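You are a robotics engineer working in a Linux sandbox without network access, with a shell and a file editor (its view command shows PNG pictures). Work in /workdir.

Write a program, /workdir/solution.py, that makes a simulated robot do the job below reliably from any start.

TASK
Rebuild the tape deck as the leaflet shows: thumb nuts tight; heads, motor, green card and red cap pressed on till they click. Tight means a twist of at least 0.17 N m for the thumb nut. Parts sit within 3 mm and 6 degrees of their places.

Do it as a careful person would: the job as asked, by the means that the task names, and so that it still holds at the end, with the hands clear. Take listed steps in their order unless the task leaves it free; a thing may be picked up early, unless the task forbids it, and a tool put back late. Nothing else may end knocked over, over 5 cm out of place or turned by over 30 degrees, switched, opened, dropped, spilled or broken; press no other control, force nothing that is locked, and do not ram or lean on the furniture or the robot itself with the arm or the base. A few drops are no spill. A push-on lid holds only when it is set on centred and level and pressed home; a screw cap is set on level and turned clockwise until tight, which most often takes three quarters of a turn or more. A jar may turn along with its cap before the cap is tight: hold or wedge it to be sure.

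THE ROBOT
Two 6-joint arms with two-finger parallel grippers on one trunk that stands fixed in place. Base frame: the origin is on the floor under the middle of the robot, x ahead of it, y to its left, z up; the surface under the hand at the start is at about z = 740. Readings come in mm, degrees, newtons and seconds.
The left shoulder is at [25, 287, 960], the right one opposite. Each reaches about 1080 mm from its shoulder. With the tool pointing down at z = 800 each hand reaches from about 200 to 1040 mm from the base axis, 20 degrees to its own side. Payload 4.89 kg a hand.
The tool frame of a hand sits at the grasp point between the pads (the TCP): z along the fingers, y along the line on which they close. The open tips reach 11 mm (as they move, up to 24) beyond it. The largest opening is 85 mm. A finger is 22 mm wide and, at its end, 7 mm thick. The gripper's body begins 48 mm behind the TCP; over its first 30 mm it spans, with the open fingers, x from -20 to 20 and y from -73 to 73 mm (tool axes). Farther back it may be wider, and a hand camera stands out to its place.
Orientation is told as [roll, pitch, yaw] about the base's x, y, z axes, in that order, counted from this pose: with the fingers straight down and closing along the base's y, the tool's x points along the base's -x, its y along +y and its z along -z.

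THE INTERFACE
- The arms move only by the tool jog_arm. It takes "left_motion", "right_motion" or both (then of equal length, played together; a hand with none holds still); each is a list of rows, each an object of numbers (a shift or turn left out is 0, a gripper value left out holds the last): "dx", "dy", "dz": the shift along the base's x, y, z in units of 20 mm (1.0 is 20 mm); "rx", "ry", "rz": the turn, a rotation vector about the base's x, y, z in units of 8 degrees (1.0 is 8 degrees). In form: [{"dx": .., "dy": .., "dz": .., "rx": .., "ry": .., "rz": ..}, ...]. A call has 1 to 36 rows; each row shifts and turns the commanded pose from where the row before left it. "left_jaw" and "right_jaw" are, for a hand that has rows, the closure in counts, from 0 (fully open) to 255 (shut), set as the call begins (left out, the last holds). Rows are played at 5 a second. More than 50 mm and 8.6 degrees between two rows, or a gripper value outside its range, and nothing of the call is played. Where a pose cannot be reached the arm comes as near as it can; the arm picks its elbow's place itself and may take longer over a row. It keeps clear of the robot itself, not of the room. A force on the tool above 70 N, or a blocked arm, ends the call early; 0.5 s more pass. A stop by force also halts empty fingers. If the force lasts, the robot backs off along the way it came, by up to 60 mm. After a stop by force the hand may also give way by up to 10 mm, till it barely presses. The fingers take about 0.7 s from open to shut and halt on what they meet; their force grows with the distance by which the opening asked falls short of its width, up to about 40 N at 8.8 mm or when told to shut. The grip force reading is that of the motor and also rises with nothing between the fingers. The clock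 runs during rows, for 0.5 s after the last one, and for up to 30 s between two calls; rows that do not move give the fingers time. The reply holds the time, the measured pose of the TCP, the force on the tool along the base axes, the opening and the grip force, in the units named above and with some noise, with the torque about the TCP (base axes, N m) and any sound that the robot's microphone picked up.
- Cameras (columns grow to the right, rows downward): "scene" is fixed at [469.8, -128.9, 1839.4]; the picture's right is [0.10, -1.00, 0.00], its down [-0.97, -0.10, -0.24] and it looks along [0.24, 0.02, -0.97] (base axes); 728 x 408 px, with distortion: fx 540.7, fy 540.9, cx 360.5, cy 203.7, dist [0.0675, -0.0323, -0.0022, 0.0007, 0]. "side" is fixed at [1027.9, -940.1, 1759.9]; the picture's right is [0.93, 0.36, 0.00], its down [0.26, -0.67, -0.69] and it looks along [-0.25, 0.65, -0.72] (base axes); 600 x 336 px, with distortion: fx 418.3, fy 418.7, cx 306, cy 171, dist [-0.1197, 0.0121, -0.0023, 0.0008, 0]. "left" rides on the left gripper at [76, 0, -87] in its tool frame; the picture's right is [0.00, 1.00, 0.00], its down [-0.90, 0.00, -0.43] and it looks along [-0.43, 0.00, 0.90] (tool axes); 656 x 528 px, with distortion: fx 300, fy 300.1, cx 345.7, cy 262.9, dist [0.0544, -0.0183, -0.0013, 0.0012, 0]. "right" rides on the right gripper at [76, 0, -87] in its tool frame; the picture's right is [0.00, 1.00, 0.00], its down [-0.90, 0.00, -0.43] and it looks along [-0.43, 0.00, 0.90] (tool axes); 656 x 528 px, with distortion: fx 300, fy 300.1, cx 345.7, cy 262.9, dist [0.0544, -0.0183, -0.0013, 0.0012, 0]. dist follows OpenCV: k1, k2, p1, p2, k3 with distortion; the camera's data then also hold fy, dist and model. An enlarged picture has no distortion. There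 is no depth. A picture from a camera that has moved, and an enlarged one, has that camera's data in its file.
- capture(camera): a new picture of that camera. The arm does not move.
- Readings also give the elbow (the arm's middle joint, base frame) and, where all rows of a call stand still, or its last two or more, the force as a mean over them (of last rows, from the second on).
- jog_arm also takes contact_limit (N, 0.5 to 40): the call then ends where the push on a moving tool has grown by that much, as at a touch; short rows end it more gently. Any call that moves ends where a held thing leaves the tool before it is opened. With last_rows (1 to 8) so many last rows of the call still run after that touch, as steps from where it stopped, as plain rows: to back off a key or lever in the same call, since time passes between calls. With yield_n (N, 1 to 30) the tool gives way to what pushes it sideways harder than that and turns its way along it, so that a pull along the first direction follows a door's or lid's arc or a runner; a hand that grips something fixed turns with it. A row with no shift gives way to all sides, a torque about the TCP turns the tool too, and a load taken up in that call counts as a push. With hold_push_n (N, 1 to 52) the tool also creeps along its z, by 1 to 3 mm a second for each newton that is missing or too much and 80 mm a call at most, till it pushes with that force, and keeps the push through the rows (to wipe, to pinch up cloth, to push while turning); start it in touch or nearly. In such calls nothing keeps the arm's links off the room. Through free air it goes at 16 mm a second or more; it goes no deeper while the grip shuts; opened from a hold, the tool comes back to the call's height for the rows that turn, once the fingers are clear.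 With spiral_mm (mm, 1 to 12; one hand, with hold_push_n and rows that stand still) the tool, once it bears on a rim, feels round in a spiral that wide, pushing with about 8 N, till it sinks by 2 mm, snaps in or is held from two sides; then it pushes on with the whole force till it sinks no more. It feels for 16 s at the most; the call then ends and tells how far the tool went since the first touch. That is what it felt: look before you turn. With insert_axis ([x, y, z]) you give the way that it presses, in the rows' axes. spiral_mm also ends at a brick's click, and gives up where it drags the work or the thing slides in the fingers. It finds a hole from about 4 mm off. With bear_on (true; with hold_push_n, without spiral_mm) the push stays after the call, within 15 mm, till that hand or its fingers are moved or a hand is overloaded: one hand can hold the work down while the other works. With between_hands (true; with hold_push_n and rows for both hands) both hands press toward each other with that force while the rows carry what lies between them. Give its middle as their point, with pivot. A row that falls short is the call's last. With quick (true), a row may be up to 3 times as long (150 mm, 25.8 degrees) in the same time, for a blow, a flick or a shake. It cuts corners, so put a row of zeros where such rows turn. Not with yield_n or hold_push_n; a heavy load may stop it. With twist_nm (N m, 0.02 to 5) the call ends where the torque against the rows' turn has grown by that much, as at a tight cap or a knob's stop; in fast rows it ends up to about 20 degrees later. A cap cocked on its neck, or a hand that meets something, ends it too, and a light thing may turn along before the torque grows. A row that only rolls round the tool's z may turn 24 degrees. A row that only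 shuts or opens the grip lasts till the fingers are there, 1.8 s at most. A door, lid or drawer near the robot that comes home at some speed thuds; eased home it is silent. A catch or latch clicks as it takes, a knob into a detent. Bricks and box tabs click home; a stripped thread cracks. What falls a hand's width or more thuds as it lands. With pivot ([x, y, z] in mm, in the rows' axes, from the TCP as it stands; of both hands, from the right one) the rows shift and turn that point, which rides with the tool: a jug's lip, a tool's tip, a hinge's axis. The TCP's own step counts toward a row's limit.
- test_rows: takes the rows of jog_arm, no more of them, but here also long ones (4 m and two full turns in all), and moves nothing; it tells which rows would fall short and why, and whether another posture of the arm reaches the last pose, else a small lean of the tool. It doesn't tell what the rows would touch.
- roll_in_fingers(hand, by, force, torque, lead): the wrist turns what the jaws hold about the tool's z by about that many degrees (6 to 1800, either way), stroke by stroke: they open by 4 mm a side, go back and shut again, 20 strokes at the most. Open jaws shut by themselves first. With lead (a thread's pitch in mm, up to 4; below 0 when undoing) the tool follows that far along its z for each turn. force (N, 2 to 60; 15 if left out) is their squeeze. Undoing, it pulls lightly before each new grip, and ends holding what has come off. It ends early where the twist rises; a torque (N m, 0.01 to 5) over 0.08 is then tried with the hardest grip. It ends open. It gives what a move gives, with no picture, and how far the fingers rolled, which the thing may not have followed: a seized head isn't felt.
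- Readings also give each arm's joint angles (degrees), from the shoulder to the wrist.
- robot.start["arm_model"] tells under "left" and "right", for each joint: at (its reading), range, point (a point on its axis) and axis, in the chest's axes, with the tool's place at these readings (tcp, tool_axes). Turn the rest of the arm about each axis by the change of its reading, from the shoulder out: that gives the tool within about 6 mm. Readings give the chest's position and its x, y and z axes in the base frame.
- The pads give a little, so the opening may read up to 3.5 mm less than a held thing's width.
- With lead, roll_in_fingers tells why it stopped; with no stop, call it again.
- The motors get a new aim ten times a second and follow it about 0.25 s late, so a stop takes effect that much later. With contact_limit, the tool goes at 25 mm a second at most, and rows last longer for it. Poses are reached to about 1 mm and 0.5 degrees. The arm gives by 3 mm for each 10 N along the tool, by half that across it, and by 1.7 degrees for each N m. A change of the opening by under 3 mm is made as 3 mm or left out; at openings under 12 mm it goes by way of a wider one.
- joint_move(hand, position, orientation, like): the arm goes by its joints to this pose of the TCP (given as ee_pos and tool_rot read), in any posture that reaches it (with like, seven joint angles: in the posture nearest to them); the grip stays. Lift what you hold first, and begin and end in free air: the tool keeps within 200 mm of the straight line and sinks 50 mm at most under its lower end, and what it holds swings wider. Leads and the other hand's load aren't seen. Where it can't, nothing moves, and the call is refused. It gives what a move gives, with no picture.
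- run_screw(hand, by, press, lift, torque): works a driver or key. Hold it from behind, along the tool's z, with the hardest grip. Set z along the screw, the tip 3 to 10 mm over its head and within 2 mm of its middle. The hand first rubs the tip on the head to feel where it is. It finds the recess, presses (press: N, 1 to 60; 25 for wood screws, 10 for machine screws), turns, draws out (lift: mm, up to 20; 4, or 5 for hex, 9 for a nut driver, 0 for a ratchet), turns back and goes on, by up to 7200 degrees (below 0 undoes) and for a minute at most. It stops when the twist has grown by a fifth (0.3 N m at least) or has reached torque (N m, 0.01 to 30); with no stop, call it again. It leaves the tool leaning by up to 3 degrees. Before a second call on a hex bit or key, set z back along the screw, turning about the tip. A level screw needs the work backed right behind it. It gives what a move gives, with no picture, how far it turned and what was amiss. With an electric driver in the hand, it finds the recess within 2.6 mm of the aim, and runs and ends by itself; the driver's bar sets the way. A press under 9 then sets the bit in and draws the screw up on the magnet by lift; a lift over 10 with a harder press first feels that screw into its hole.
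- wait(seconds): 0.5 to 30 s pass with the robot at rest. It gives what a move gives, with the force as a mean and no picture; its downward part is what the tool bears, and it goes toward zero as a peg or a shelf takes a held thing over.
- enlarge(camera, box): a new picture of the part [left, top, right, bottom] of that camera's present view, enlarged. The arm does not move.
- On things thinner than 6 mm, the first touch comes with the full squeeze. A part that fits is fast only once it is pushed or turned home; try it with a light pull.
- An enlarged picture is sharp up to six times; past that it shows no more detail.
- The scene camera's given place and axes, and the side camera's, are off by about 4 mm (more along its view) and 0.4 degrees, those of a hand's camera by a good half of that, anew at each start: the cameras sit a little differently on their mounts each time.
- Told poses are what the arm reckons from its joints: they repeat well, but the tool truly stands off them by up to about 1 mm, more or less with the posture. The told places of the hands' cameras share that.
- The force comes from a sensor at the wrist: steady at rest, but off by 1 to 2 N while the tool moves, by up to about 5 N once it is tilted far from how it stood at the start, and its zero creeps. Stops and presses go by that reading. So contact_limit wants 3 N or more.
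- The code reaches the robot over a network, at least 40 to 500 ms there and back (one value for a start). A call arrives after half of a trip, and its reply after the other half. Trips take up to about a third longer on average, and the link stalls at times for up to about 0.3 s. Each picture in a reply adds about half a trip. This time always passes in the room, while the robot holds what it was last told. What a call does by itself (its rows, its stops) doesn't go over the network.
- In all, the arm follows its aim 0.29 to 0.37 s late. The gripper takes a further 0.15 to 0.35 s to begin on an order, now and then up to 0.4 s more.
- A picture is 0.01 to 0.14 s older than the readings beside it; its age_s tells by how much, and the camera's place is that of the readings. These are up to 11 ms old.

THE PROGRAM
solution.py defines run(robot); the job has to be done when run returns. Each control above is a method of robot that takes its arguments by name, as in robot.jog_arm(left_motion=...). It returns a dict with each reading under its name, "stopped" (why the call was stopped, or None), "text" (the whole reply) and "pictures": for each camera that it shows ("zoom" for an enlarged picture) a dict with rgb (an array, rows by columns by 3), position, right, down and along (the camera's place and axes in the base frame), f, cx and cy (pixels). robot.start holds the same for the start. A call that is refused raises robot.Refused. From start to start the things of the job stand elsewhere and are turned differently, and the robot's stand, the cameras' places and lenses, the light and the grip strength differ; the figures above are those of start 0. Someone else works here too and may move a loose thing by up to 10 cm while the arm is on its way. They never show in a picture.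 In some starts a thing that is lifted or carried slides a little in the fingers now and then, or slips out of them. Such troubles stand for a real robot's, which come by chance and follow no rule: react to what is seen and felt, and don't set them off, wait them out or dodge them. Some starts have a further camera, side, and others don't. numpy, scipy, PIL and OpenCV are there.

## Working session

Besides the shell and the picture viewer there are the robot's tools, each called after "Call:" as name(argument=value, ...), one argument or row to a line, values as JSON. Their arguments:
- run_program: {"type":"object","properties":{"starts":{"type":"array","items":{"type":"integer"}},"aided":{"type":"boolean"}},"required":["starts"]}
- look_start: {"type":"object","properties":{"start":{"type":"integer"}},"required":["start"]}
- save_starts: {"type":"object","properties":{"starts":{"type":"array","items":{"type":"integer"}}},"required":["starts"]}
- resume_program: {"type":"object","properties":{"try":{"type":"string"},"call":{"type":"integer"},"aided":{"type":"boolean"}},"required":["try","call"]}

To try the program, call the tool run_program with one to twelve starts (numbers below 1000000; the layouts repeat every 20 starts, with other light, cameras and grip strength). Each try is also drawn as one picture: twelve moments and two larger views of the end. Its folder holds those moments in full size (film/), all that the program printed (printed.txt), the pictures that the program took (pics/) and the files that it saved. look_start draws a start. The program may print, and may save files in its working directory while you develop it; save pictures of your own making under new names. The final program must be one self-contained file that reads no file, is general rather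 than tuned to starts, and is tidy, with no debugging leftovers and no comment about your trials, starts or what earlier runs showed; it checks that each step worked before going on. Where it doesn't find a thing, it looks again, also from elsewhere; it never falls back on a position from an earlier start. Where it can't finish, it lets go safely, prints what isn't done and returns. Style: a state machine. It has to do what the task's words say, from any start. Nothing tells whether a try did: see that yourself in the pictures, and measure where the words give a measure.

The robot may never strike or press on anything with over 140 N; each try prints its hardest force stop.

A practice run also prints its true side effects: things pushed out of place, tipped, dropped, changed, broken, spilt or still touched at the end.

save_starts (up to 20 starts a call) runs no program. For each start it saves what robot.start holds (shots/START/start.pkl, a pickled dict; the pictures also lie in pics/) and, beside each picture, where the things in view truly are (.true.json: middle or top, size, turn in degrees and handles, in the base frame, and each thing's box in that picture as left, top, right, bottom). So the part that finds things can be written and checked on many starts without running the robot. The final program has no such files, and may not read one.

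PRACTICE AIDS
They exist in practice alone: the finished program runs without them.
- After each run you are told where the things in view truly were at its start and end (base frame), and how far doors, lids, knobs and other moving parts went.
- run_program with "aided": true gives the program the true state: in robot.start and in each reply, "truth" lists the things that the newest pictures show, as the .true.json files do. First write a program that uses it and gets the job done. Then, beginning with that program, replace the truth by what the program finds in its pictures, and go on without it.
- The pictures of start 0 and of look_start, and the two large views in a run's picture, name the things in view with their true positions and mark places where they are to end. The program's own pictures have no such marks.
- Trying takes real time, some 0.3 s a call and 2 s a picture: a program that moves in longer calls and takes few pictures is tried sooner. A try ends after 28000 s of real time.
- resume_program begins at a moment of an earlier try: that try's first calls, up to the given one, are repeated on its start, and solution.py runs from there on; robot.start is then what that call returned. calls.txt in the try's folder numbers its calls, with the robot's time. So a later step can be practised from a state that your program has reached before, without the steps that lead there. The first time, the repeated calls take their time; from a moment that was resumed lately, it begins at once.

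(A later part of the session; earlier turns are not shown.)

```bash
cd /workdir && cat src/40_scene.py src/50_arm.py
```

```text
# ---------------------------------------------------------------- the scene

GRID_CORNER, GRID_SIZE = np.array([200.0, -800.0]), (1100, 1600)
LEVEL = (20, 20, 1e-4, 1e-4, 1e-4, 20)


class Trouble(Exception):
    """Something did not go as planned."""


@dataclass(eq=False)
class Thing:
    kind: Kind
    pose: np.ndarray
    likeness: float = 0.0

    @property
    def middle(self):
        return apply(self.pose, self.kind.shape.middle)

    @property
    def upright(self):
        return self.pose[2, 2] > 0.95

    @property
    def standing(self):
        """Whether it stands on the table as it will stand on the deck."""
        return self.pose[2, 2] > 0.9999 and abs(self.pose[2, 3] - TABLE) < 0.1


def placements(things):
    return [(thing.kind.shape, thing.pose) for thing in things]


def from_above(view, mask, height):
    """A mask of the view, cast on the level grid of 1 mm cells at this height."""
    lens = np.array([[view.focal, 0, view.centre[0]], [0, view.focal, view.centre[1]], [0, 0, 1]])
    plane = np.c_[[0, 1, 0], [1, 0, 0], (*GRID_CORNER, height) - view.eye]
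    return cv2.warpPerspective(mask.astype(np.uint8), lens @ view.camera[:3, :3].T @ plane, GRID_SIZE[::-1],
                               flags=cv2.INTER_NEAREST | cv2.WARP_INVERSE_MAP) > 0


def chart(views, height, known=()):
    """For each cell, how many views show it, and how many of them show it as bare table."""
    seen, bare = np.zeros((2, *GRID_SIZE), np.uint8)
    for view in views:
        clear = ~view.silhouette((view.gripper, view.tool), *known, grow=5 * view.focal / (view.eye[2] - TABLE))
        seen += from_above(view, clear, height)
        bare += from_above(view, clear & ~view.foreign, height)
    return seen, bare


def patches(mask, smallest):
    """The outlines, in the base frame, of the mask's patches of at least this area."""
    outlines = cv2.findContours(mask.astype(np.uint8), cv2.RETR_EXTERNAL, cv2.CHAIN_APPROX_NONE)[0]
    return [np.float32(outline[:, 0, ::-1] + GRID_CORNER) for outline in outlines
            if cv2.contourArea(outline) >= smallest]


def cells(points):
    """Points of the base frame as the corners of a polygon on the grid."""
    return (np.asarray(points)[:, :2] - GRID_CORNER)[:, ::-1].round().astype(np.int32)


def on_grid(points):
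    """The index, into a grid, of the cells under the points."""
    return tuple(np.clip(cells(points)[:, ::-1], 0, np.subtract(GRID_SIZE, 1)).T)


def rectangle(outline):
    """The middle, the length, the width and the heading of the rectangle round an outline."""
    middle, (length, width), yaw = cv2.minAreaRect(outline)
    return (middle, length, width, yaw) if length > width else (middle, width, length, yaw + 90)


def best_view(views, points, others=(), share=0.8):
    """The view that shows the points best, if any shows that share of them."""
    middle = points.mean(0)
    shown = [(view.inside(view.project(points)[0]) & view.unblocked(points, others)).mean() for view in views]
    sharp = [view.focal * (view.eye[2] - middle[2]) / np.sum((view.eye - middle) ** 2) for view in views]
    best = int(np.argmax(np.power(shown, 4) * sharp))
    return views[best] if shown[best] >= share else None


def likeness(view, kind, pose, others, covered):
    """How well the picture bears out such a part there, from 0 to about 1: by its edges, by its
    colour, and by the table showing round it but not through it."""
    per_mm = view.per_mm(apply(pose, kind.shape.middle))
    body = view.silhouette((kind.shape, pose))
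    away = cv2.distanceTransform((~body).astype(np.uint8), cv2.DIST_L2, 3)
    rim, body = (away > 2) & (away < 3 + 2 * per_mm) & ~covered, body & ~covered
    if not body.any():
        return 0.0
    outline = view.foreign[body].mean() - (view.foreign[rim].mean() if rim.any() else 0)
    colour = min(1.0, view.tinted(kind.colour[:3])[body].mean() / kind.colour[3])
    edges = support([view], kind.shape, pose, others, max(0.5, 1.2 / per_mm))
    return float(np.sqrt(colour) * (outline + edges) / 2)


class Patch:
    """Something on the table, in a coarse picture that is 1 on it, -1 on the bare table and 0
    where the view is blocked."""

    def __init__(self, view, outline, covered):
        self.view = view
        self.spot, self.length, _, self.direction = rectangle(outline)
        middle = np.array([*self.spot, TABLE + 8])
        self.scale = 1 / view.per_mm(middle)
        self.size = int(2 * self.length + 50)
        self.corner = view.project(middle)[0] - self.size / 2 / self.scale
        self.picture = self.crop(np.where(covered, 0, np.where(view.foreign, 1, -1)))
        own = np.zeros(self.picture.shape, np.uint8)
        cv2.fillPoly(own, [self.pixels(np.c_[outline, np.full(len(outline), middle[2])]).astype(np.int32)], 1)
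        self.own = cv2.dilate(own, disc(7)) > 0

    def crop(self, image):
        return cv2.warpAffine(np.float32(image), np.c_[np.eye(2), -self.corner] * self.scale, (self.size,) * 2)

    def pixels(self, points):
        return (self.view.project(points)[0] - self.corner) * self.scale

    def match(self, shape, pose):
        """Slides the shape's silhouette over the patch; returns the best score and its pose."""
        solids = [self.pixels(apply(pose, solid)) for solid in shape.solids]
        low, high = np.vstack(solids).min(0) - 6, np.vstack(solids).max(0) + 7
        body = np.zeros((high - low)[::-1].astype(int), np.uint8)
        if max(body.shape) > self.size:
            return -1.0, pose
        for solid in solids:
            cv2.fillConvexPoly(body, cv2.convexHull(np.int32((solid - low - 0.5) * 8 + 4)), 1, shift=3)
        rim = cv2.dilate(body, disc(5)) - cv2.dilate(body, disc(2))
        scores = cv2.matchTemplate(np.where(self.own, self.picture, np.minimum(self.picture, 0)),
                                   np.float32(body / body.sum() - rim / rim.sum()) / 2, cv2.TM_CCORR)
        _, score, _, at = cv2.minMaxLoc(scores)
        middle = apply(pose, shape.middle)
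        ray = self.view.ray(self.view.project(middle)[0] + (at - low) / self.scale)
        return score, shift(*(self.view.eye + ray * (middle[2] - self.view.eye[2]) / ray[2] - middle)) @ pose

    def guesses(self, kind):
        """The poses in which such a part would best make this patch."""
        extent = np.ptp(kind.shape.outline, axis=0)
        tinted = self.crop(self.view.tinted(kind.colour[:3]))[self.own].sum()
        if extent[0] > 1.8 * self.length + 10 or tinted < 0.2 * kind.colour[3] * extent[0] * extent[1]:
            return []
        guesses = []
        for rest in (STANDING, *kind.rests):
            yaws = range(0, 360, 10) if rest[2, 2] < 0.5 else [0] if kind.round else range(0, 180, 10)
            matches = [self.match(kind.shape, kind.resting(rest, self.spot, yaw))
                       for yaw in ([self.direction] if kind is BAR else yaws)]
            peaks = [(score, kind, pose) for i, (score, pose) in enumerate(matches)
                     if score >= max(matches[(i + near) % len(matches)][0] for near in range(-3, 4))]
            guesses += sorted(peaks, key=lambda peak: -peak[0])[:4]
        return guesses


def recognise(view, outline, kinds, others):
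    """The likeliest part of these kinds that lies within the outline, if any is likely."""
    covered = view.silhouette((view.gripper, view.tool), *others, grow=3)
    patch = Patch(view, outline, covered)
    guesses = sorted((guess for kind in kinds for guess in patch.guesses(kind)), key=lambda guess: -guess[0])
    things = []
    for match, kind, pose in guesses:
        if match > guesses[0][0] - 0.3:
            pose = fit([view], kind.shape, pose, LEVEL, others=others)
            things.append(Thing(kind, pose, likeness(view, kind, pose, others, covered)))
    return max((thing for thing in things if thing.likeness > 0.45), key=lambda thing: thing.likeness, default=None)


def unknown_thing(outline):
    middle, length, width, yaw = rectangle(outline)
    return Thing(Kind("unknown thing", Shape(boxes=[block(length / 2, width / 2, 0, 25)], step=5.0)),
                 placed(turn("z", yaw), (*middle, TABLE)))


class Scene:
    """What is known of the table: the deck, the leaflet, the mounted and the loose things."""

    def __init__(self, views):
        _, bare = chart(views, TABLE + 4)
        outlines = patches(cv2.morphologyEx(np.minimum(bare, 1), cv2.MORPH_OPEN, disc(8)), 20000)
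        if not outlines:
            raise Trouble("the table is not in sight")
        table = np.zeros(GRID_SIZE, np.uint8)
        cv2.fillConvexPoly(table, cv2.convexHull(cells(np.vstack(outlines))), 1)
        self.table = cv2.erode(table, disc(9)) > 0
        self.mounted = []
        self.loose = []
        self.deck = self.find_deck(views)
        self.leaflet = self._find_leaflet(views)

    def _large_patches(self, views, height):
        seen, bare = chart(views, height)
        solid = cv2.morphologyEx(np.uint8(self.table & (seen > 0) & (bare == 0)), cv2.MORPH_CLOSE, disc(4))
        return [rectangle(outline) for outline in patches(cv2.morphologyEx(solid, cv2.MORPH_OPEN, disc(40)), 1)]

    def find_deck(self, views):
        """The deck's pose, wherever it stands in these views."""
        guesses = []
        for middle, length, width, yaw in self._large_patches(views, TABLE + PLATE - 2):
            if abs(length - 270) < 35 and abs(width - 190) < 35:
                near = sorted(views, key=lambda view: distance(view.eye, middle))[:6]
                for flip in (0, 180):
                    pose = placed(turn("z", yaw + flip), (*middle, TABLE + PLATE))
                    for view in near:
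                        found = fit([view], DECK, pose, LEVEL, reaches=(8, 6, 4, 2))
                        guesses.append((support([view], DECK, found, self.on_deck(found), 1.2), pose, found))
        if not guesses:
            raise Trouble("the chassis is not in sight")
        pose = max(guesses, key=lambda guess: sum(other[0] for other in guesses if other[1] is guess[1]))[1]
        return fit(sorted(views, key=lambda view: distance(view.eye, pose[:3, 3]))[:6], DECK, pose, LEVEL,
                   reaches=(8, 6, 4, 3, 2))

    def _find_leaflet(self, views):
        for middle, length, width, yaw in self._large_patches(views, TABLE + 4):
            if length > 350:
                back = turn("z", yaw + (90 if np.sin(np.radians(yaw)) < 0 else -90))
                return placed(back, (*middle, TABLE)) @ shift(-width / 2, 0, 0)
        raise Trouble("the leaflet is not in sight")

    def on_deck(self, deck):
        """The (shape, pose) pairs of the mounted parts, for this pose of the deck."""
        return [(step.kind.shape, deck @ shift(*step.place)) for step in self.mounted]

    def fixtures(self):
        """The (shape, pose) pairs of the deck, of what is mounted on it and of the leaflet."""
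        return [(DECK, self.deck), *self.on_deck(self.deck), (LEAFLET, self.leaflet)]

    def notice(self, views, spot=(0, 0), reach=np.inf):
        """Renews the loose things within reach of the spot, as far as these views show them."""
        deck = self.fixtures()[:-1]
        kinds = dict.fromkeys(step.kind for step in STEPS if step not in self.mounted)
        self.loose = [thing for thing in self.loose if distance(thing.middle, spot) > reach
                      or not best_view(views, apply(thing.pose, thing.kind.shape.outline), deck)]
        for dissent in (0, 0.5, 0.5):       # shiny parts mirror the table in some views
            known = placements(self.loose)
            seen, bare = chart(views, TABLE + 8, self.fixtures() + known)
            solid = np.uint8(self.table & (seen > 0) & (bare <= dissent * seen))
            solid = cv2.morphologyEx(solid, cv2.MORPH_CLOSE, disc(2))
            unknown = []
            for outline in patches(cv2.morphologyEx(solid, cv2.MORPH_OPEN, disc(3)), 50):
                middle = outline.mean(0)
                border = np.c_[middle + 1.2 * (outline - middle), np.full(len(outline), TABLE + 8)]
                view = best_view(views, border[::len(border) // 12], deck, 0.5)
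                if view and distance(middle, spot) < reach:
                    near = [pair for pair in known if distance(pair[1][:3, 3], middle) < pair[0].radius + 80]
                    thing = recognise(view, outline, kinds, deck + near)
                    (self.loose if thing else unknown).append(thing or unknown_thing(outline))
            if dissent and len(self.loose) == len(known):
                break
        self.loose += unknown

    def refit_deck(self, view, others):
        """Corrects the deck's pose by a close view; tells whether the view bears it out."""
        others = self.on_deck(self.deck) + others
        for reaches in ((2, 1.4, 1, 0.7, 0.7), (8, 6, 4, 3, 2, 1.4, 1, 0.7)):
            deck = fit([view], DECK, self.deck, (5, 5, 0.05, 1e-4, 1e-4, 1), others=others, reaches=reaches)
            if support([view], DECK, deck, others) > 0.5:
                self.deck = deck
                return True
        return False

    def rise(self, view, step):
        """How far above its place the view shows a step's part on its pin; None if it is not there."""
        shape, place, others = step.kind.shape, self.deck @ shift(*step.place), self.fixtures()[:-1]
        poses = [fit([view], shape, raised(place, height), (0.2, 0.2, 3, 1e-4, 1e-4, 3), others=others)
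                 for height in np.arange(0, step.length + 2, 3.5)]
        supports = [support([view], shape, pose, others) for pose in poses]
        best = int(np.argmax(np.add(supports, 0.1 * (np.arange(len(poses)) == 0))))
        trace("rise", view, step, poses, supports, best, others)
        return poses[best][2, 3] - place[2, 3] if supports[best] > 0.25 else None

# ---------------------------------------------------------------- the arms

JAW_OPENINGS = (0, 8.8, 18.4, 31.3, 45.2, 58.5, 72.4, 85.3)
JAW_COUNTS = (255, 230, 200, 160, 120, 80, 40, 0)
OPEN = 85.0
LONGEST_STRETCH = 815.0


class Link:
    """The robot, and what it has read last."""

    def __init__(self, robot):
        self.robot = robot
        self.readings = dict(robot.start)
        self.clicked = False

    def call(self, control, **arguments):
        try:
            reply = getattr(self.robot, control)(**arguments)
        except self.robot.Refused as refusal:
            raise Trouble(f"{control} was refused: {refusal}") from None
        self.readings.update(reply)
        self.clicked |= any(line.startswith("heard") and ("snap" in line or "click" in line)
                            for line in reply["text"].splitlines())
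        return reply


@dataclass
class Posture:
    """The arm's elbow and wrist joints, how far it is stretched and how far its hand is twisted."""
    joints: np.ndarray
    stretch: float
    azimuth: float
    twist: float


class Arm:
    def __init__(self, link, name):
        self.link, self.name = link, name
        self.side = 1 if name == "left" else -1
        self.base = np.array([60.0, 420.0 * self.side, 960.0])
        self.lens = link.readings["pictures"][name]
        camera = shift(*self.lens["position"])
        camera[:3, :3] = np.array([self.lens[axis] for axis in ("right", "down", "along")]).T
        camera[:3, :3] = Rotation.from_matrix(camera[:3, :3]).as_matrix()
        self.mount = inverse(self.pose) @ camera
        self.parking = tool_pose((420, 650 * self.side, 1080), 0)

    def reading(self, name):
        return self.link.readings[f"{self.name}_{name}"]

    @property
    def pose(self):
        pose = shift(*self.reading("ee_pos"))
        pose[:3, :3] = Rotation.from_euler("xyz", self.reading("tool_rot"), degrees=True).as_matrix()
        return pose @ FINGERS_DOWN

    @property
    def opening(self):
        return self.reading("opening")

    def posture(self, pose):
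        """How the arm stands when the tool has this pose, if it can."""
        along = pose[:3, 2]
        wrist = pose[:3, 3] - 242 * along
        away = distance(wrist, self.base)
        if away < 250:
            return None
        azimuth = np.radians(heading(wrist - self.base)) + self.side * np.arcsin(134 / away)
        ahead, aside = turn("z", np.degrees(azimuth))[:3, :2].T
        outward = np.cross(along, aside)
        outward /= np.linalg.norm(outward)
        inner = wrist - 100 * outward + 127 * self.side * aside
        out, up = (inner - self.base) @ ahead, inner[2] - self.base[2]
        stretch = float(np.hypot(out, up))
        twist = np.degrees(np.arctan2(np.cross(outward, pose[:3, 0]) @ along, -outward @ pose[:3, 0]))
        if not 200 < stretch < LONGEST_STRETCH or abs(twist) > 170 or abs(along @ aside) > 0.9:
            return None
        rise = np.arctan2(up, out) + np.arccos((stretch ** 2 + 425 ** 2 - 392 ** 2) / (850 * stretch))
        elbow = self.base + 425 * (np.cos(rise) * ahead + np.sin(rise) * UP)
        joints = np.array([elbow, inner, wrist - 100 * outward, wrist + 15 * outward])
        return Posture(joints, stretch, float(np.degrees(azimuth)), float(twist))

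    def _attitude(self, pose):
        """The tool's lean, and its yaw as counted without passing the wrist's stop."""
        lean = lean_of(-pose[:3, 2])
        facing = heading(pose[:3, 3] - 242 * pose[:3, 2] - self.base) + 12 * self.side
        return lean, facing + wrap(heading(-(spin(-lean) @ pose)[:3, 0]) - facing)

    def line(self, start, goal, pace=40.0):
        """The poses of the rows that lead straight from one pose to another."""
        (lean, yaw), (last_lean, last_yaw) = self._attitude(start), self._attitude(goal)
        run, tip = goal[:3, 3] - start[:3, 3], last_lean - lean
        count = int(max(np.linalg.norm(run) / pace, (np.linalg.norm(tip) + abs(last_yaw - yaw)) / 8)) + 1
        return [placed(spin(lean + share * tip) @ turn("z", yaw + share * (last_yaw - yaw)) @ FINGERS_DOWN,
                       start[:3, 3] + share * run) for share in np.arange(1, count + 1) / count]

    def jog(self, rows, **options):
        return self.link.call("jog_arm", **{f"{self.name}_motion": rows}, **options)

    def play(self, poses, **options):
        """Goes through the poses and comes to rest; returns why it was stopped, if it was."""
        rows = []
        for start, end in zip([self.pose, *poses], poses):
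            step = *(end[:3, 3] - start[:3, 3]) / 20, *rotation_between(start, end) / 8
            rows.append(dict(zip(("dx", "dy", "dz", "rx", "ry", "rz"), map(float, step))))
        rows.append({})
        for first in range(0, len(rows), 36):
            stopped = self.jog(rows[first:first + 36], **options)["stopped"]
            if stopped:
                return stopped
        return None

    def follow(self, poses, **options):
        """Goes a way on which nothing is expected to be met."""
        stopped = self.play(poses, **options)
        if stopped:
            raise Trouble(f"the {self.name} arm was {stopped}")

    def move(self, goal, pace=40.0, **options):
        self.follow(self.line(self.pose, goal, pace), **options)

    def settle(self, goal):
        """Corrects what is left of the way to the goal; the arm ignores steps of under a millimetre."""
        for _ in range(2):
            if (distance(self.pose[:3, 3], goal[:3, 3]) > 0.35
                    or np.linalg.norm(rotation_between(self.pose, goal)) > 0.4):
                self.play([raised(goal, 4), goal])

    def press(self, force, wiggle=0.0):
        """Pushes along the tool, going twice round a circle of this radius. Under a push the arm
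        gives outwards; that, and any force from the side, is made up for."""
        felt, inward = np.array(self.reading("wrist_force")), heading(self.base - self.pose[:3, 3])
        centre = 0.15 * felt[:2] + 0.045 * (force - felt[2]) * turn("z", inward)[:2, 0]
        circle = [centre + wiggle * turn("z", inward + angle)[:2, 0] for angle in range(0, 720, 60) if wiggle]
        steps = np.diff([0 * centre, *circle, centre], axis=0) / 20
        rows = [{"dx": float(dx), "dy": float(dy)} for dx, dy in steps]
        self.jog([{}] * 3 + rows + [{}] * max(2, 6 - len(rows)), hold_push_n=force)

    def jaws(self, opening):
        """The option of a move that sets the fingers to this opening."""
        return {f"{self.name}_jaw": int(round(np.interp(opening, JAW_OPENINGS, JAW_COUNTS)))}

    def set_fingers(self, opening):
        self.jog([{}, {}], **self.jaws(opening))

    def enlarge(self, box):
        picture = self.link.call("enlarge", camera=self.name, box=[int(side) for side in box])
        return View(picture["pictures"]["zoom"], self.pose, self.mount, self.opening)

    def look_at(self, points):
        """An enlarged view that holds the points, as far as the camera sees them."""
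        local = apply(inverse(self.pose @ self.mount), points)
        flat = local[:, :2] / np.maximum(local[:, 2:], 20)
        size = np.array(self.lens["rgb"].shape[1::-1])
        bulge = 1 + self.lens["dist"][0] * np.minimum((flat ** 2).sum(1, keepdims=True), 1)
        pixels = np.clip(flat * bulge * self.lens["f"] + (self.lens["cx"], self.lens["cy"]), 0, size)
        half = size / 2 * np.clip((np.ptp(pixels, axis=0) / size).max(), 1 / 6, 0.95)
        middle = np.clip((pixels.min(0) + pixels.max(0)) / 2, half, size - half)
        return self.enlarge([*(middle - half), *(middle + half)])
```

```bash
cd /workdir && cat src/60_plan.py src/65_hunt.py
```

```text
# ---------------------------------------------------------------- planning

HOVER = 95.0
STEEPEST = 66.0         # of the tool's lean
SWINGS = (0, *(sign * swing for swing in range(15, 70, 10) for sign in (1, -1)))
# Where the fingers have no room: how far to each side of the part they open, and how far the
# hand keeps aside and back.
GRIPS = [(gap, aside, back) for back in (0, 4) for aside in (0, 7, -7) for gap in (6.0, 3.5)]
BALL = np.array([direction / np.linalg.norm(direction) for direction in np.array(
    np.meshgrid(*[(-2, -1, 0, 1, 2)] * 2, (-2, -1, 0))).reshape(3, -1).T if np.abs(direction).max() == 2])


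def surface(box, step):
    """Points all over a box."""
    spans = [np.linspace(low, high, int((high - low) / step) + 2) for low, high in np.reshape(box, (3, 2))]
    points = np.array(np.meshgrid(*spans)).reshape(3, -1).T
    return points[((points == points.min(0)) | (points == points.max(0))).any(1)]


@cache
def hand_points(opening):
    """Points all over the hand and its camera, in the tool's frame."""
    boxes = [*gripper_boxes(opening), (62, 97, -20, 20, -117, -81), (-55, -31, -16, 16, -122, -80)]
    body = [(40 * np.cos(angle), 40 * np.sin(angle), z)
            for angle in np.arange(24) * np.pi / 12 for z in range(-95, -240, -12)]
    return np.vstack([body, *(surface(box, 4 if box[5] > 0 else 7) for box in boxes)])


class Space:
    """How high things stand at each cell of the table, for telling where a hand has room."""

    def __init__(self, obstacles):
        self.heights = np.full(GRID_SIZE, TABLE, np.float32)
        solids = [apply(pose, solid) for shape, pose in obstacles for solid in shape.solids]
        for solid in sorted(solids, key=lambda solid: solid[:, 2].max()):
            cv2.fillConvexPoly(self.heights, cv2.convexHull(cells(solid)), float(solid[:, 2].max()))
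        self.tight, self.wide = (cv2.dilate(self.heights, disc(margin)) for margin in (2, 7))

    def clearances(self, points):
        """How far the points are above the things, these being widened a little and a good deal."""
        at = on_grid(points)
        return (points[:, 2] - self.tight[at]).min(), (points[:, 2] - self.wide[at]).min()

    def room(self, arm, pose, opening, load=np.zeros((0, 3))):
        """The arm's posture and the clearances of arm, hand and load, or None if out of reach."""
        posture = arm.posture(pose)
        if posture is None:
            return None
        elbow, inner = posture.joints[:2]
        joints = np.vstack([posture.joints, *(inner + share * (elbow - inner) for share in (0.15, 0.3, 0.5))])
        limbs = (joints[:, None] + 52 * BALL).reshape(-1, 3)
        return posture, *self.clearances(np.vstack([apply(pose, hand_points(int(opening))), apply(pose, load), limbs]))

    def cost(self, arm, pose, opening, rise=HOVER):
        """How awkward it is to come down to this pose; infinite if that cannot be done."""
        above = arm.posture(raised(pose, rise))
        room = above and self.room(arm, pose, opening)
        if not room or room[1] < 0.7:
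            return np.inf
        posture, _, wide = room
        return (2 * (wide < 0.7) + max(0, max(posture.stretch, above.stretch) - 770) / 20
                + abs(posture.twist) / 300 + max(0, abs(posture.twist) - 140) / 15)

    def route(self, arm, goal, opening, load=np.zeros((0, 3))):
        """The rows of a free way from where the tool is to the goal."""
        start = arm.pose
        for rise in (0, 30, 70, 120, 200):
            height = max(start[2, 3], goal[2, 3]) + rise
            first, last = (raised(pose, height - pose[2, 3]) for pose in (start, goal))
            for back in (0, 120, 250):
                corners = [start, *(shift(*(back * (arm.base - pose[:3, 3]) * (1, 1, 0)
                                            / distance(arm.base, pose[:3, 3]))) @ pose for pose in (first, last)), goal]
                legs = [leg for leg in zip(corners, corners[1:]) if not np.allclose(*leg, atol=0.01)]
                rooms = (self.room(arm, pose, opening, load) for leg in legs for pose in arm.line(*leg, 12))
                if all(room and room[2] > 6 for room in rooms):
                    return [pose for leg in legs for pose in arm.line(*leg)]
        raise Trouble(f"the {arm.name} arm has no free way")


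def grasp(kind, tool, rest=None):
    """The pose, in a part's frame, at which a tool that is turned so holds the part, and the width
    between the pads. rest is the part's pose, if it does not stand."""
    across, closing, along = tool[:3, :3].T
    width = 2 * kind.waist if abs(closing[2]) > 0.5 else kind.widths[-1 if abs(closing[1]) > 0.5 else 0]
    if rest is None:
        slope = abs(across[2])
        edge = np.clip(2.5 / max(slope, 1e-6), 4, 11)
        tip = (kind.hold + edge * slope) * UP + (11 - edge) * across * np.sign(across[2])
    else:
        tip = kind.waist * UP + 6 * along
        for up, floor in ((UP, 0), (rest[2, :3], (kind.shape.outline @ rest[2, :3]).min())):
            tip += up * max(0, floor + 1.5 + 11 * abs(across @ up) - tip @ up)
    return placed(tool, tip - fingertip(width) * along), width


def sidewise(kind, swings):
    """The tool's turns, in a part's frame, for closing on its sides, swung so far from its axis."""
    return [tool_pose((0, 0, 0), angle, swing) for angle in range(0, 360, 15 if kind.round else 90) for swing in swings]


ENDWISE = [turn("z", angle) @ turn("x", side) @ FINGERS_DOWN for angle in range(0, 360, 15) for side in (90, -90)]


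@dataclass
class Plan:
    """An arm takes a thing with the tool at pick, and sets it down with the tool at put."""
    cost: float
    arm: Arm
    thing: Thing
    width: float
    opening: float
    pick: np.ndarray
    put: np.ndarray = None
    mounts: bool = False


class Planner:
    """Finds how a loose thing gets to its place: at once, or by way of a free spot on the table."""

    def __init__(self, scene, arms, thing, step):
        self.scene, self.arms, self.thing, self.step = scene, arms, thing, step
        self.space = Space(scene.fixtures() + placements(other for other in scene.loose if other is not thing))
        self.seats = [seat for arm in arms for seat in self._seats(arm)]

    def _seats(self, arm):
        """The ways in which this arm can hold the part at its place."""
        kind, place = self.step.kind, self.scene.deck @ shift(*self.step.place)
        for tool in sidewise(kind, [0]):
            tool, width = grasp(kind, tool)
            tool = tool @ shift(kind.off_centre, 0, 0)
            cost = self.space.cost(arm, place @ tool, width + 6, self.step.hover)
            if cost < np.inf and width < 70:
                yield Plan(cost, arm, self.thing, width, width + 6, place @ tool)

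    def picks(self, arm, pose, tools, grips):
        """The ways in which this arm can take the part from that pose, the best first."""
        kind, picks = self.thing.kind, []
        for tool in tools:
            tool, width = grasp(kind, tool, pose if kind.rests and pose[2, 2] < 0.9 else None)
            tool = pose @ tool @ shift(kind.off_centre, 0, 0)
            lean, slope = lean_in(tool), abs(tool[2, 1])
            if lean > STEEPEST or width > 70 or not arm.posture(tool):
                continue
            turning = np.linalg.norm(rotation_between(arm.pose, tool)) / 200
            for gap, aside, back in grips:
                pick = tool @ shift(aside, 0, -back)
                cost = self.space.cost(arm, pick, width + 2 * gap) if 20 * slope < gap else np.inf
                if cost < np.inf:
                    cost += 6 - gap + abs(aside) / 2 + back + 15 * slope + turning + (lean / 30) ** 2
                    picks.append(Plan(cost, arm, self.thing, width, width + 2 * gap, pick))
                    break
        return sorted(picks, key=lambda pick: pick.cost)

    def direct(self, pose):
        tools = sidewise(self.thing.kind, [0])
        plans = [replace(pick, cost=pick.cost + seat.cost + distance(arm.pose[:3, 3], pose[:3, 3]) / 500,
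                         put=seat.pick, mounts=True)
                 for arm in {seat.arm for seat in self.seats} for pick in self.picks(arm, pose, tools, GRIPS[:2])
                 for seat in self.seats if seat.arm is arm and seat.width == pick.width]
        return min(plans, key=lambda plan: plan.cost, default=None)

    def _spots(self):
        """Free spots on the table, those least out of the way first."""
        free = (self.space.heights <= TABLE) & self.scene.table
        room = cv2.distanceTransform(free.astype(np.uint8), cv2.DIST_L2, 5)[::25, ::25]
        room -= self.thing.kind.shape.radius
        spots = np.argwhere(room > 22) * 25 + GRID_CORNER
        place = apply(self.scene.deck, self.step.place)
        ways = sum(np.linalg.norm(spots - end[:2], axis=1) for end in (self.thing.middle, place))
        costs = ways / 300 + np.maximum(0, 50 - room[room > 22]) / 15
        return [(costs[i], spots[i]) for i in np.argsort(costs)]

    def _by_table(self, pose, tools, grips, rests, onward):
        """The best plan that takes the thing from this pose and sets it down in one of these
        rests, at a spot from which onward finds a next move."""
        kind, ways, best = self.thing.kind, {}, None
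        for pick, rest in product((pick for arm in self.arms for pick in self.picks(arm, pose, tools, grips)), rests):
            held = inverse(pick.pick) @ pose
            if kind.round:
                held = held @ turn("z", heading(inverse(held)[:3, 2]) + 90)
            lean = lean_in(rest @ inverse(held))
            if lean < STEEPEST:
                key = pick.arm, *np.round(held[:3, 2], 1), *np.round(rest[2, :2])
                ways.setdefault(key, (replace(pick, cost=pick.cost + (lean / 30) ** 2), held, rest))
        ways = sorted(ways.values(), key=lambda way: way[0].cost)[:10]
        for detour, spot in self._spots() if ways else ():
            if best and detour + ways[0][0].cost + 0.5 > best.cost:
                break
            plans = []
            for (pick, held, rest), yaw in product(ways, range(0, 360, 30)):
                goal = kind.resting(rest, spot, yaw)
                put = goal @ inverse(held)
                cost = pick.cost + detour + self.space.cost(pick.arm, put, pick.width + 10)
                plans.append((replace(pick, cost=cost, put=put), goal))
            for plan, goal in sorted(plans, key=lambda entry: entry[0].cost)[:8]:
                if plan.cost < (best.cost if best else np.inf) and onward(goal):
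                    best = plan
        return best

    def stand_up(self, pose, swings=(-45, 45), grips=GRIPS[:1]):
        return self._by_table(pose, sidewise(self.thing.kind, swings), grips, [STANDING], self.direct)

    def lay_down(self, pose):
        kind = self.thing.kind
        rests = [rest @ turn("z", half) for rest in kind.rests for half in ((0,) if kind.round else (0, 180))]
        tools = sidewise(kind, range(-150, 151, 10)) + ENDWISE
        return self._by_table(pose, tools, GRIPS, rests, self.stand_up) if rests else None

    def plan(self):
        """The next move of the thing, or None if no hand can take it where it lies."""
        pose = self.thing.pose
        return (self.thing.standing and self.direct(pose)) or self.stand_up(pose, SWINGS, GRIPS) or self.lay_down(pose)


# ---------------------------------------------------------------- finding a part that has fallen

def attitudes(kind):
    """Turns of which one comes near any way in which such a part may lie."""
    if kind is BAR:
        return [turn("z", yaw) @ turn("y", pitch) @ turn("x", roll)
                for yaw, pitch, roll in product(range(0, 180, 3), range(-16, 17, 8), (0, 90))]
    either_way_up = kind in (PINCH_ROLLER, GUIDE_ROLLER)
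    return [turn("z", yaw) @ turn("x", tilt) @ turn("z", roll) for tilt in range(0, 91 if either_way_up else 181, 18)
            for yaw in np.linspace(0, 360, max(1, round(20 * np.sin(np.radians(tilt)))), endpoint=False)
            for roll in ([0] if kind.round else range(0, 180, 20))]


def lattice(centre, reach, step, floors):
    """Points round the centre at which a part's middle may be, if things stand as high as floors."""
    points = np.mgrid[-reach:reach:step, -reach:reach:step, 4:70:2 * step].reshape(3, -1).T + (*centre[:2], TABLE)
    return points[points[:, 2] > 3 + floors[on_grid(points)]]


def evidence(views, kind, pose, others):
    """How well the pictures bear out such a part there, by its edges and by its colour."""
    scores = []
    for view in views:
        body = view.silhouette((kind.shape, pose))
        colour = min(1.0, view.tinted(kind.colour[:3])[body].mean() / kind.colour[3]) if body.any() else 0
        tolerance = max(0.5, 1.2 / view.per_mm(apply(pose, kind.shape.middle)))
        scores.append(np.sqrt(colour) * support([view], kind.shape, pose, others, tolerance))
    return float(np.mean(scores))


def hunt(views, kind, spot, reach, others):
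    """The likeliest such part within reach of the spot, however it lies and whatever it lies on."""
    shape, guesses = kind.shape, []
    floors = cv2.morphologyEx(Space(others).heights, cv2.MORPH_OPEN, disc(4))

    def afloat(pose):
        outline = apply(pose, shape.outline)
        return (outline[:, 2] > floors[on_grid(outline)] - 3).mean()

    points = lattice(spot, reach, 3, floors)
    votes = np.mean([view.colouring(kind, points) for view in views], 0)
    while len(votes) and votes.max() > 0.4:
        centre = points[votes.argmax()]
        votes[np.abs(points - centre)[:, :2].max(1) < 21] = 0
        middles = lattice(centre, 24, max(1.0, shape.radius / 16), floors)
        colour = np.sqrt(np.mean([view.colouring(kind, middles) for view in views], 0))
        middles, colour = middles[colour > 0.6], colour[colour > 0.6]
        for attitude in attitudes(kind) if len(middles) else ():
            pose = placed(attitude, middles[colour.argmax()]) @ shift(*-shape.middle)
            scores = colour * np.mean([view.resemblance(shape, pose, middles) for view in views], 0)
            pose = placed(attitude, middles[scores.argmax()]) @ shift(*-shape.middle)
            guesses.append((scores.max() * afloat(pose), pose))
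    poses = [fit(views, shape, pose, (5, 5, 5, 15, 15, 15), others=others, reaches=(3, 2, 2, 1.4, 1, 1, 0.7))
             for _, pose in sorted(guesses, key=lambda guess: -guess[0])[:30]]
    things = [Thing(kind, pose, evidence(views, kind, pose, others) * afloat(pose)) for pose in poses]
    for thing in things[:]:
        if thing.upright and abs(thing.pose[2, 3] - TABLE) < 5:
            pose = fit(views, shape, kind.resting(STANDING, thing.middle, heading(thing.pose[:3, 0])), LEVEL, others=others)
            things.append(Thing(kind, pose, 1.1 * evidence(views, kind, pose, others)))
    trace("hunt", views, kind, spot, reach, others, things)
    return max((thing for thing in things if thing.likeness > 0.35), key=lambda thing: thing.likeness, default=None)
```

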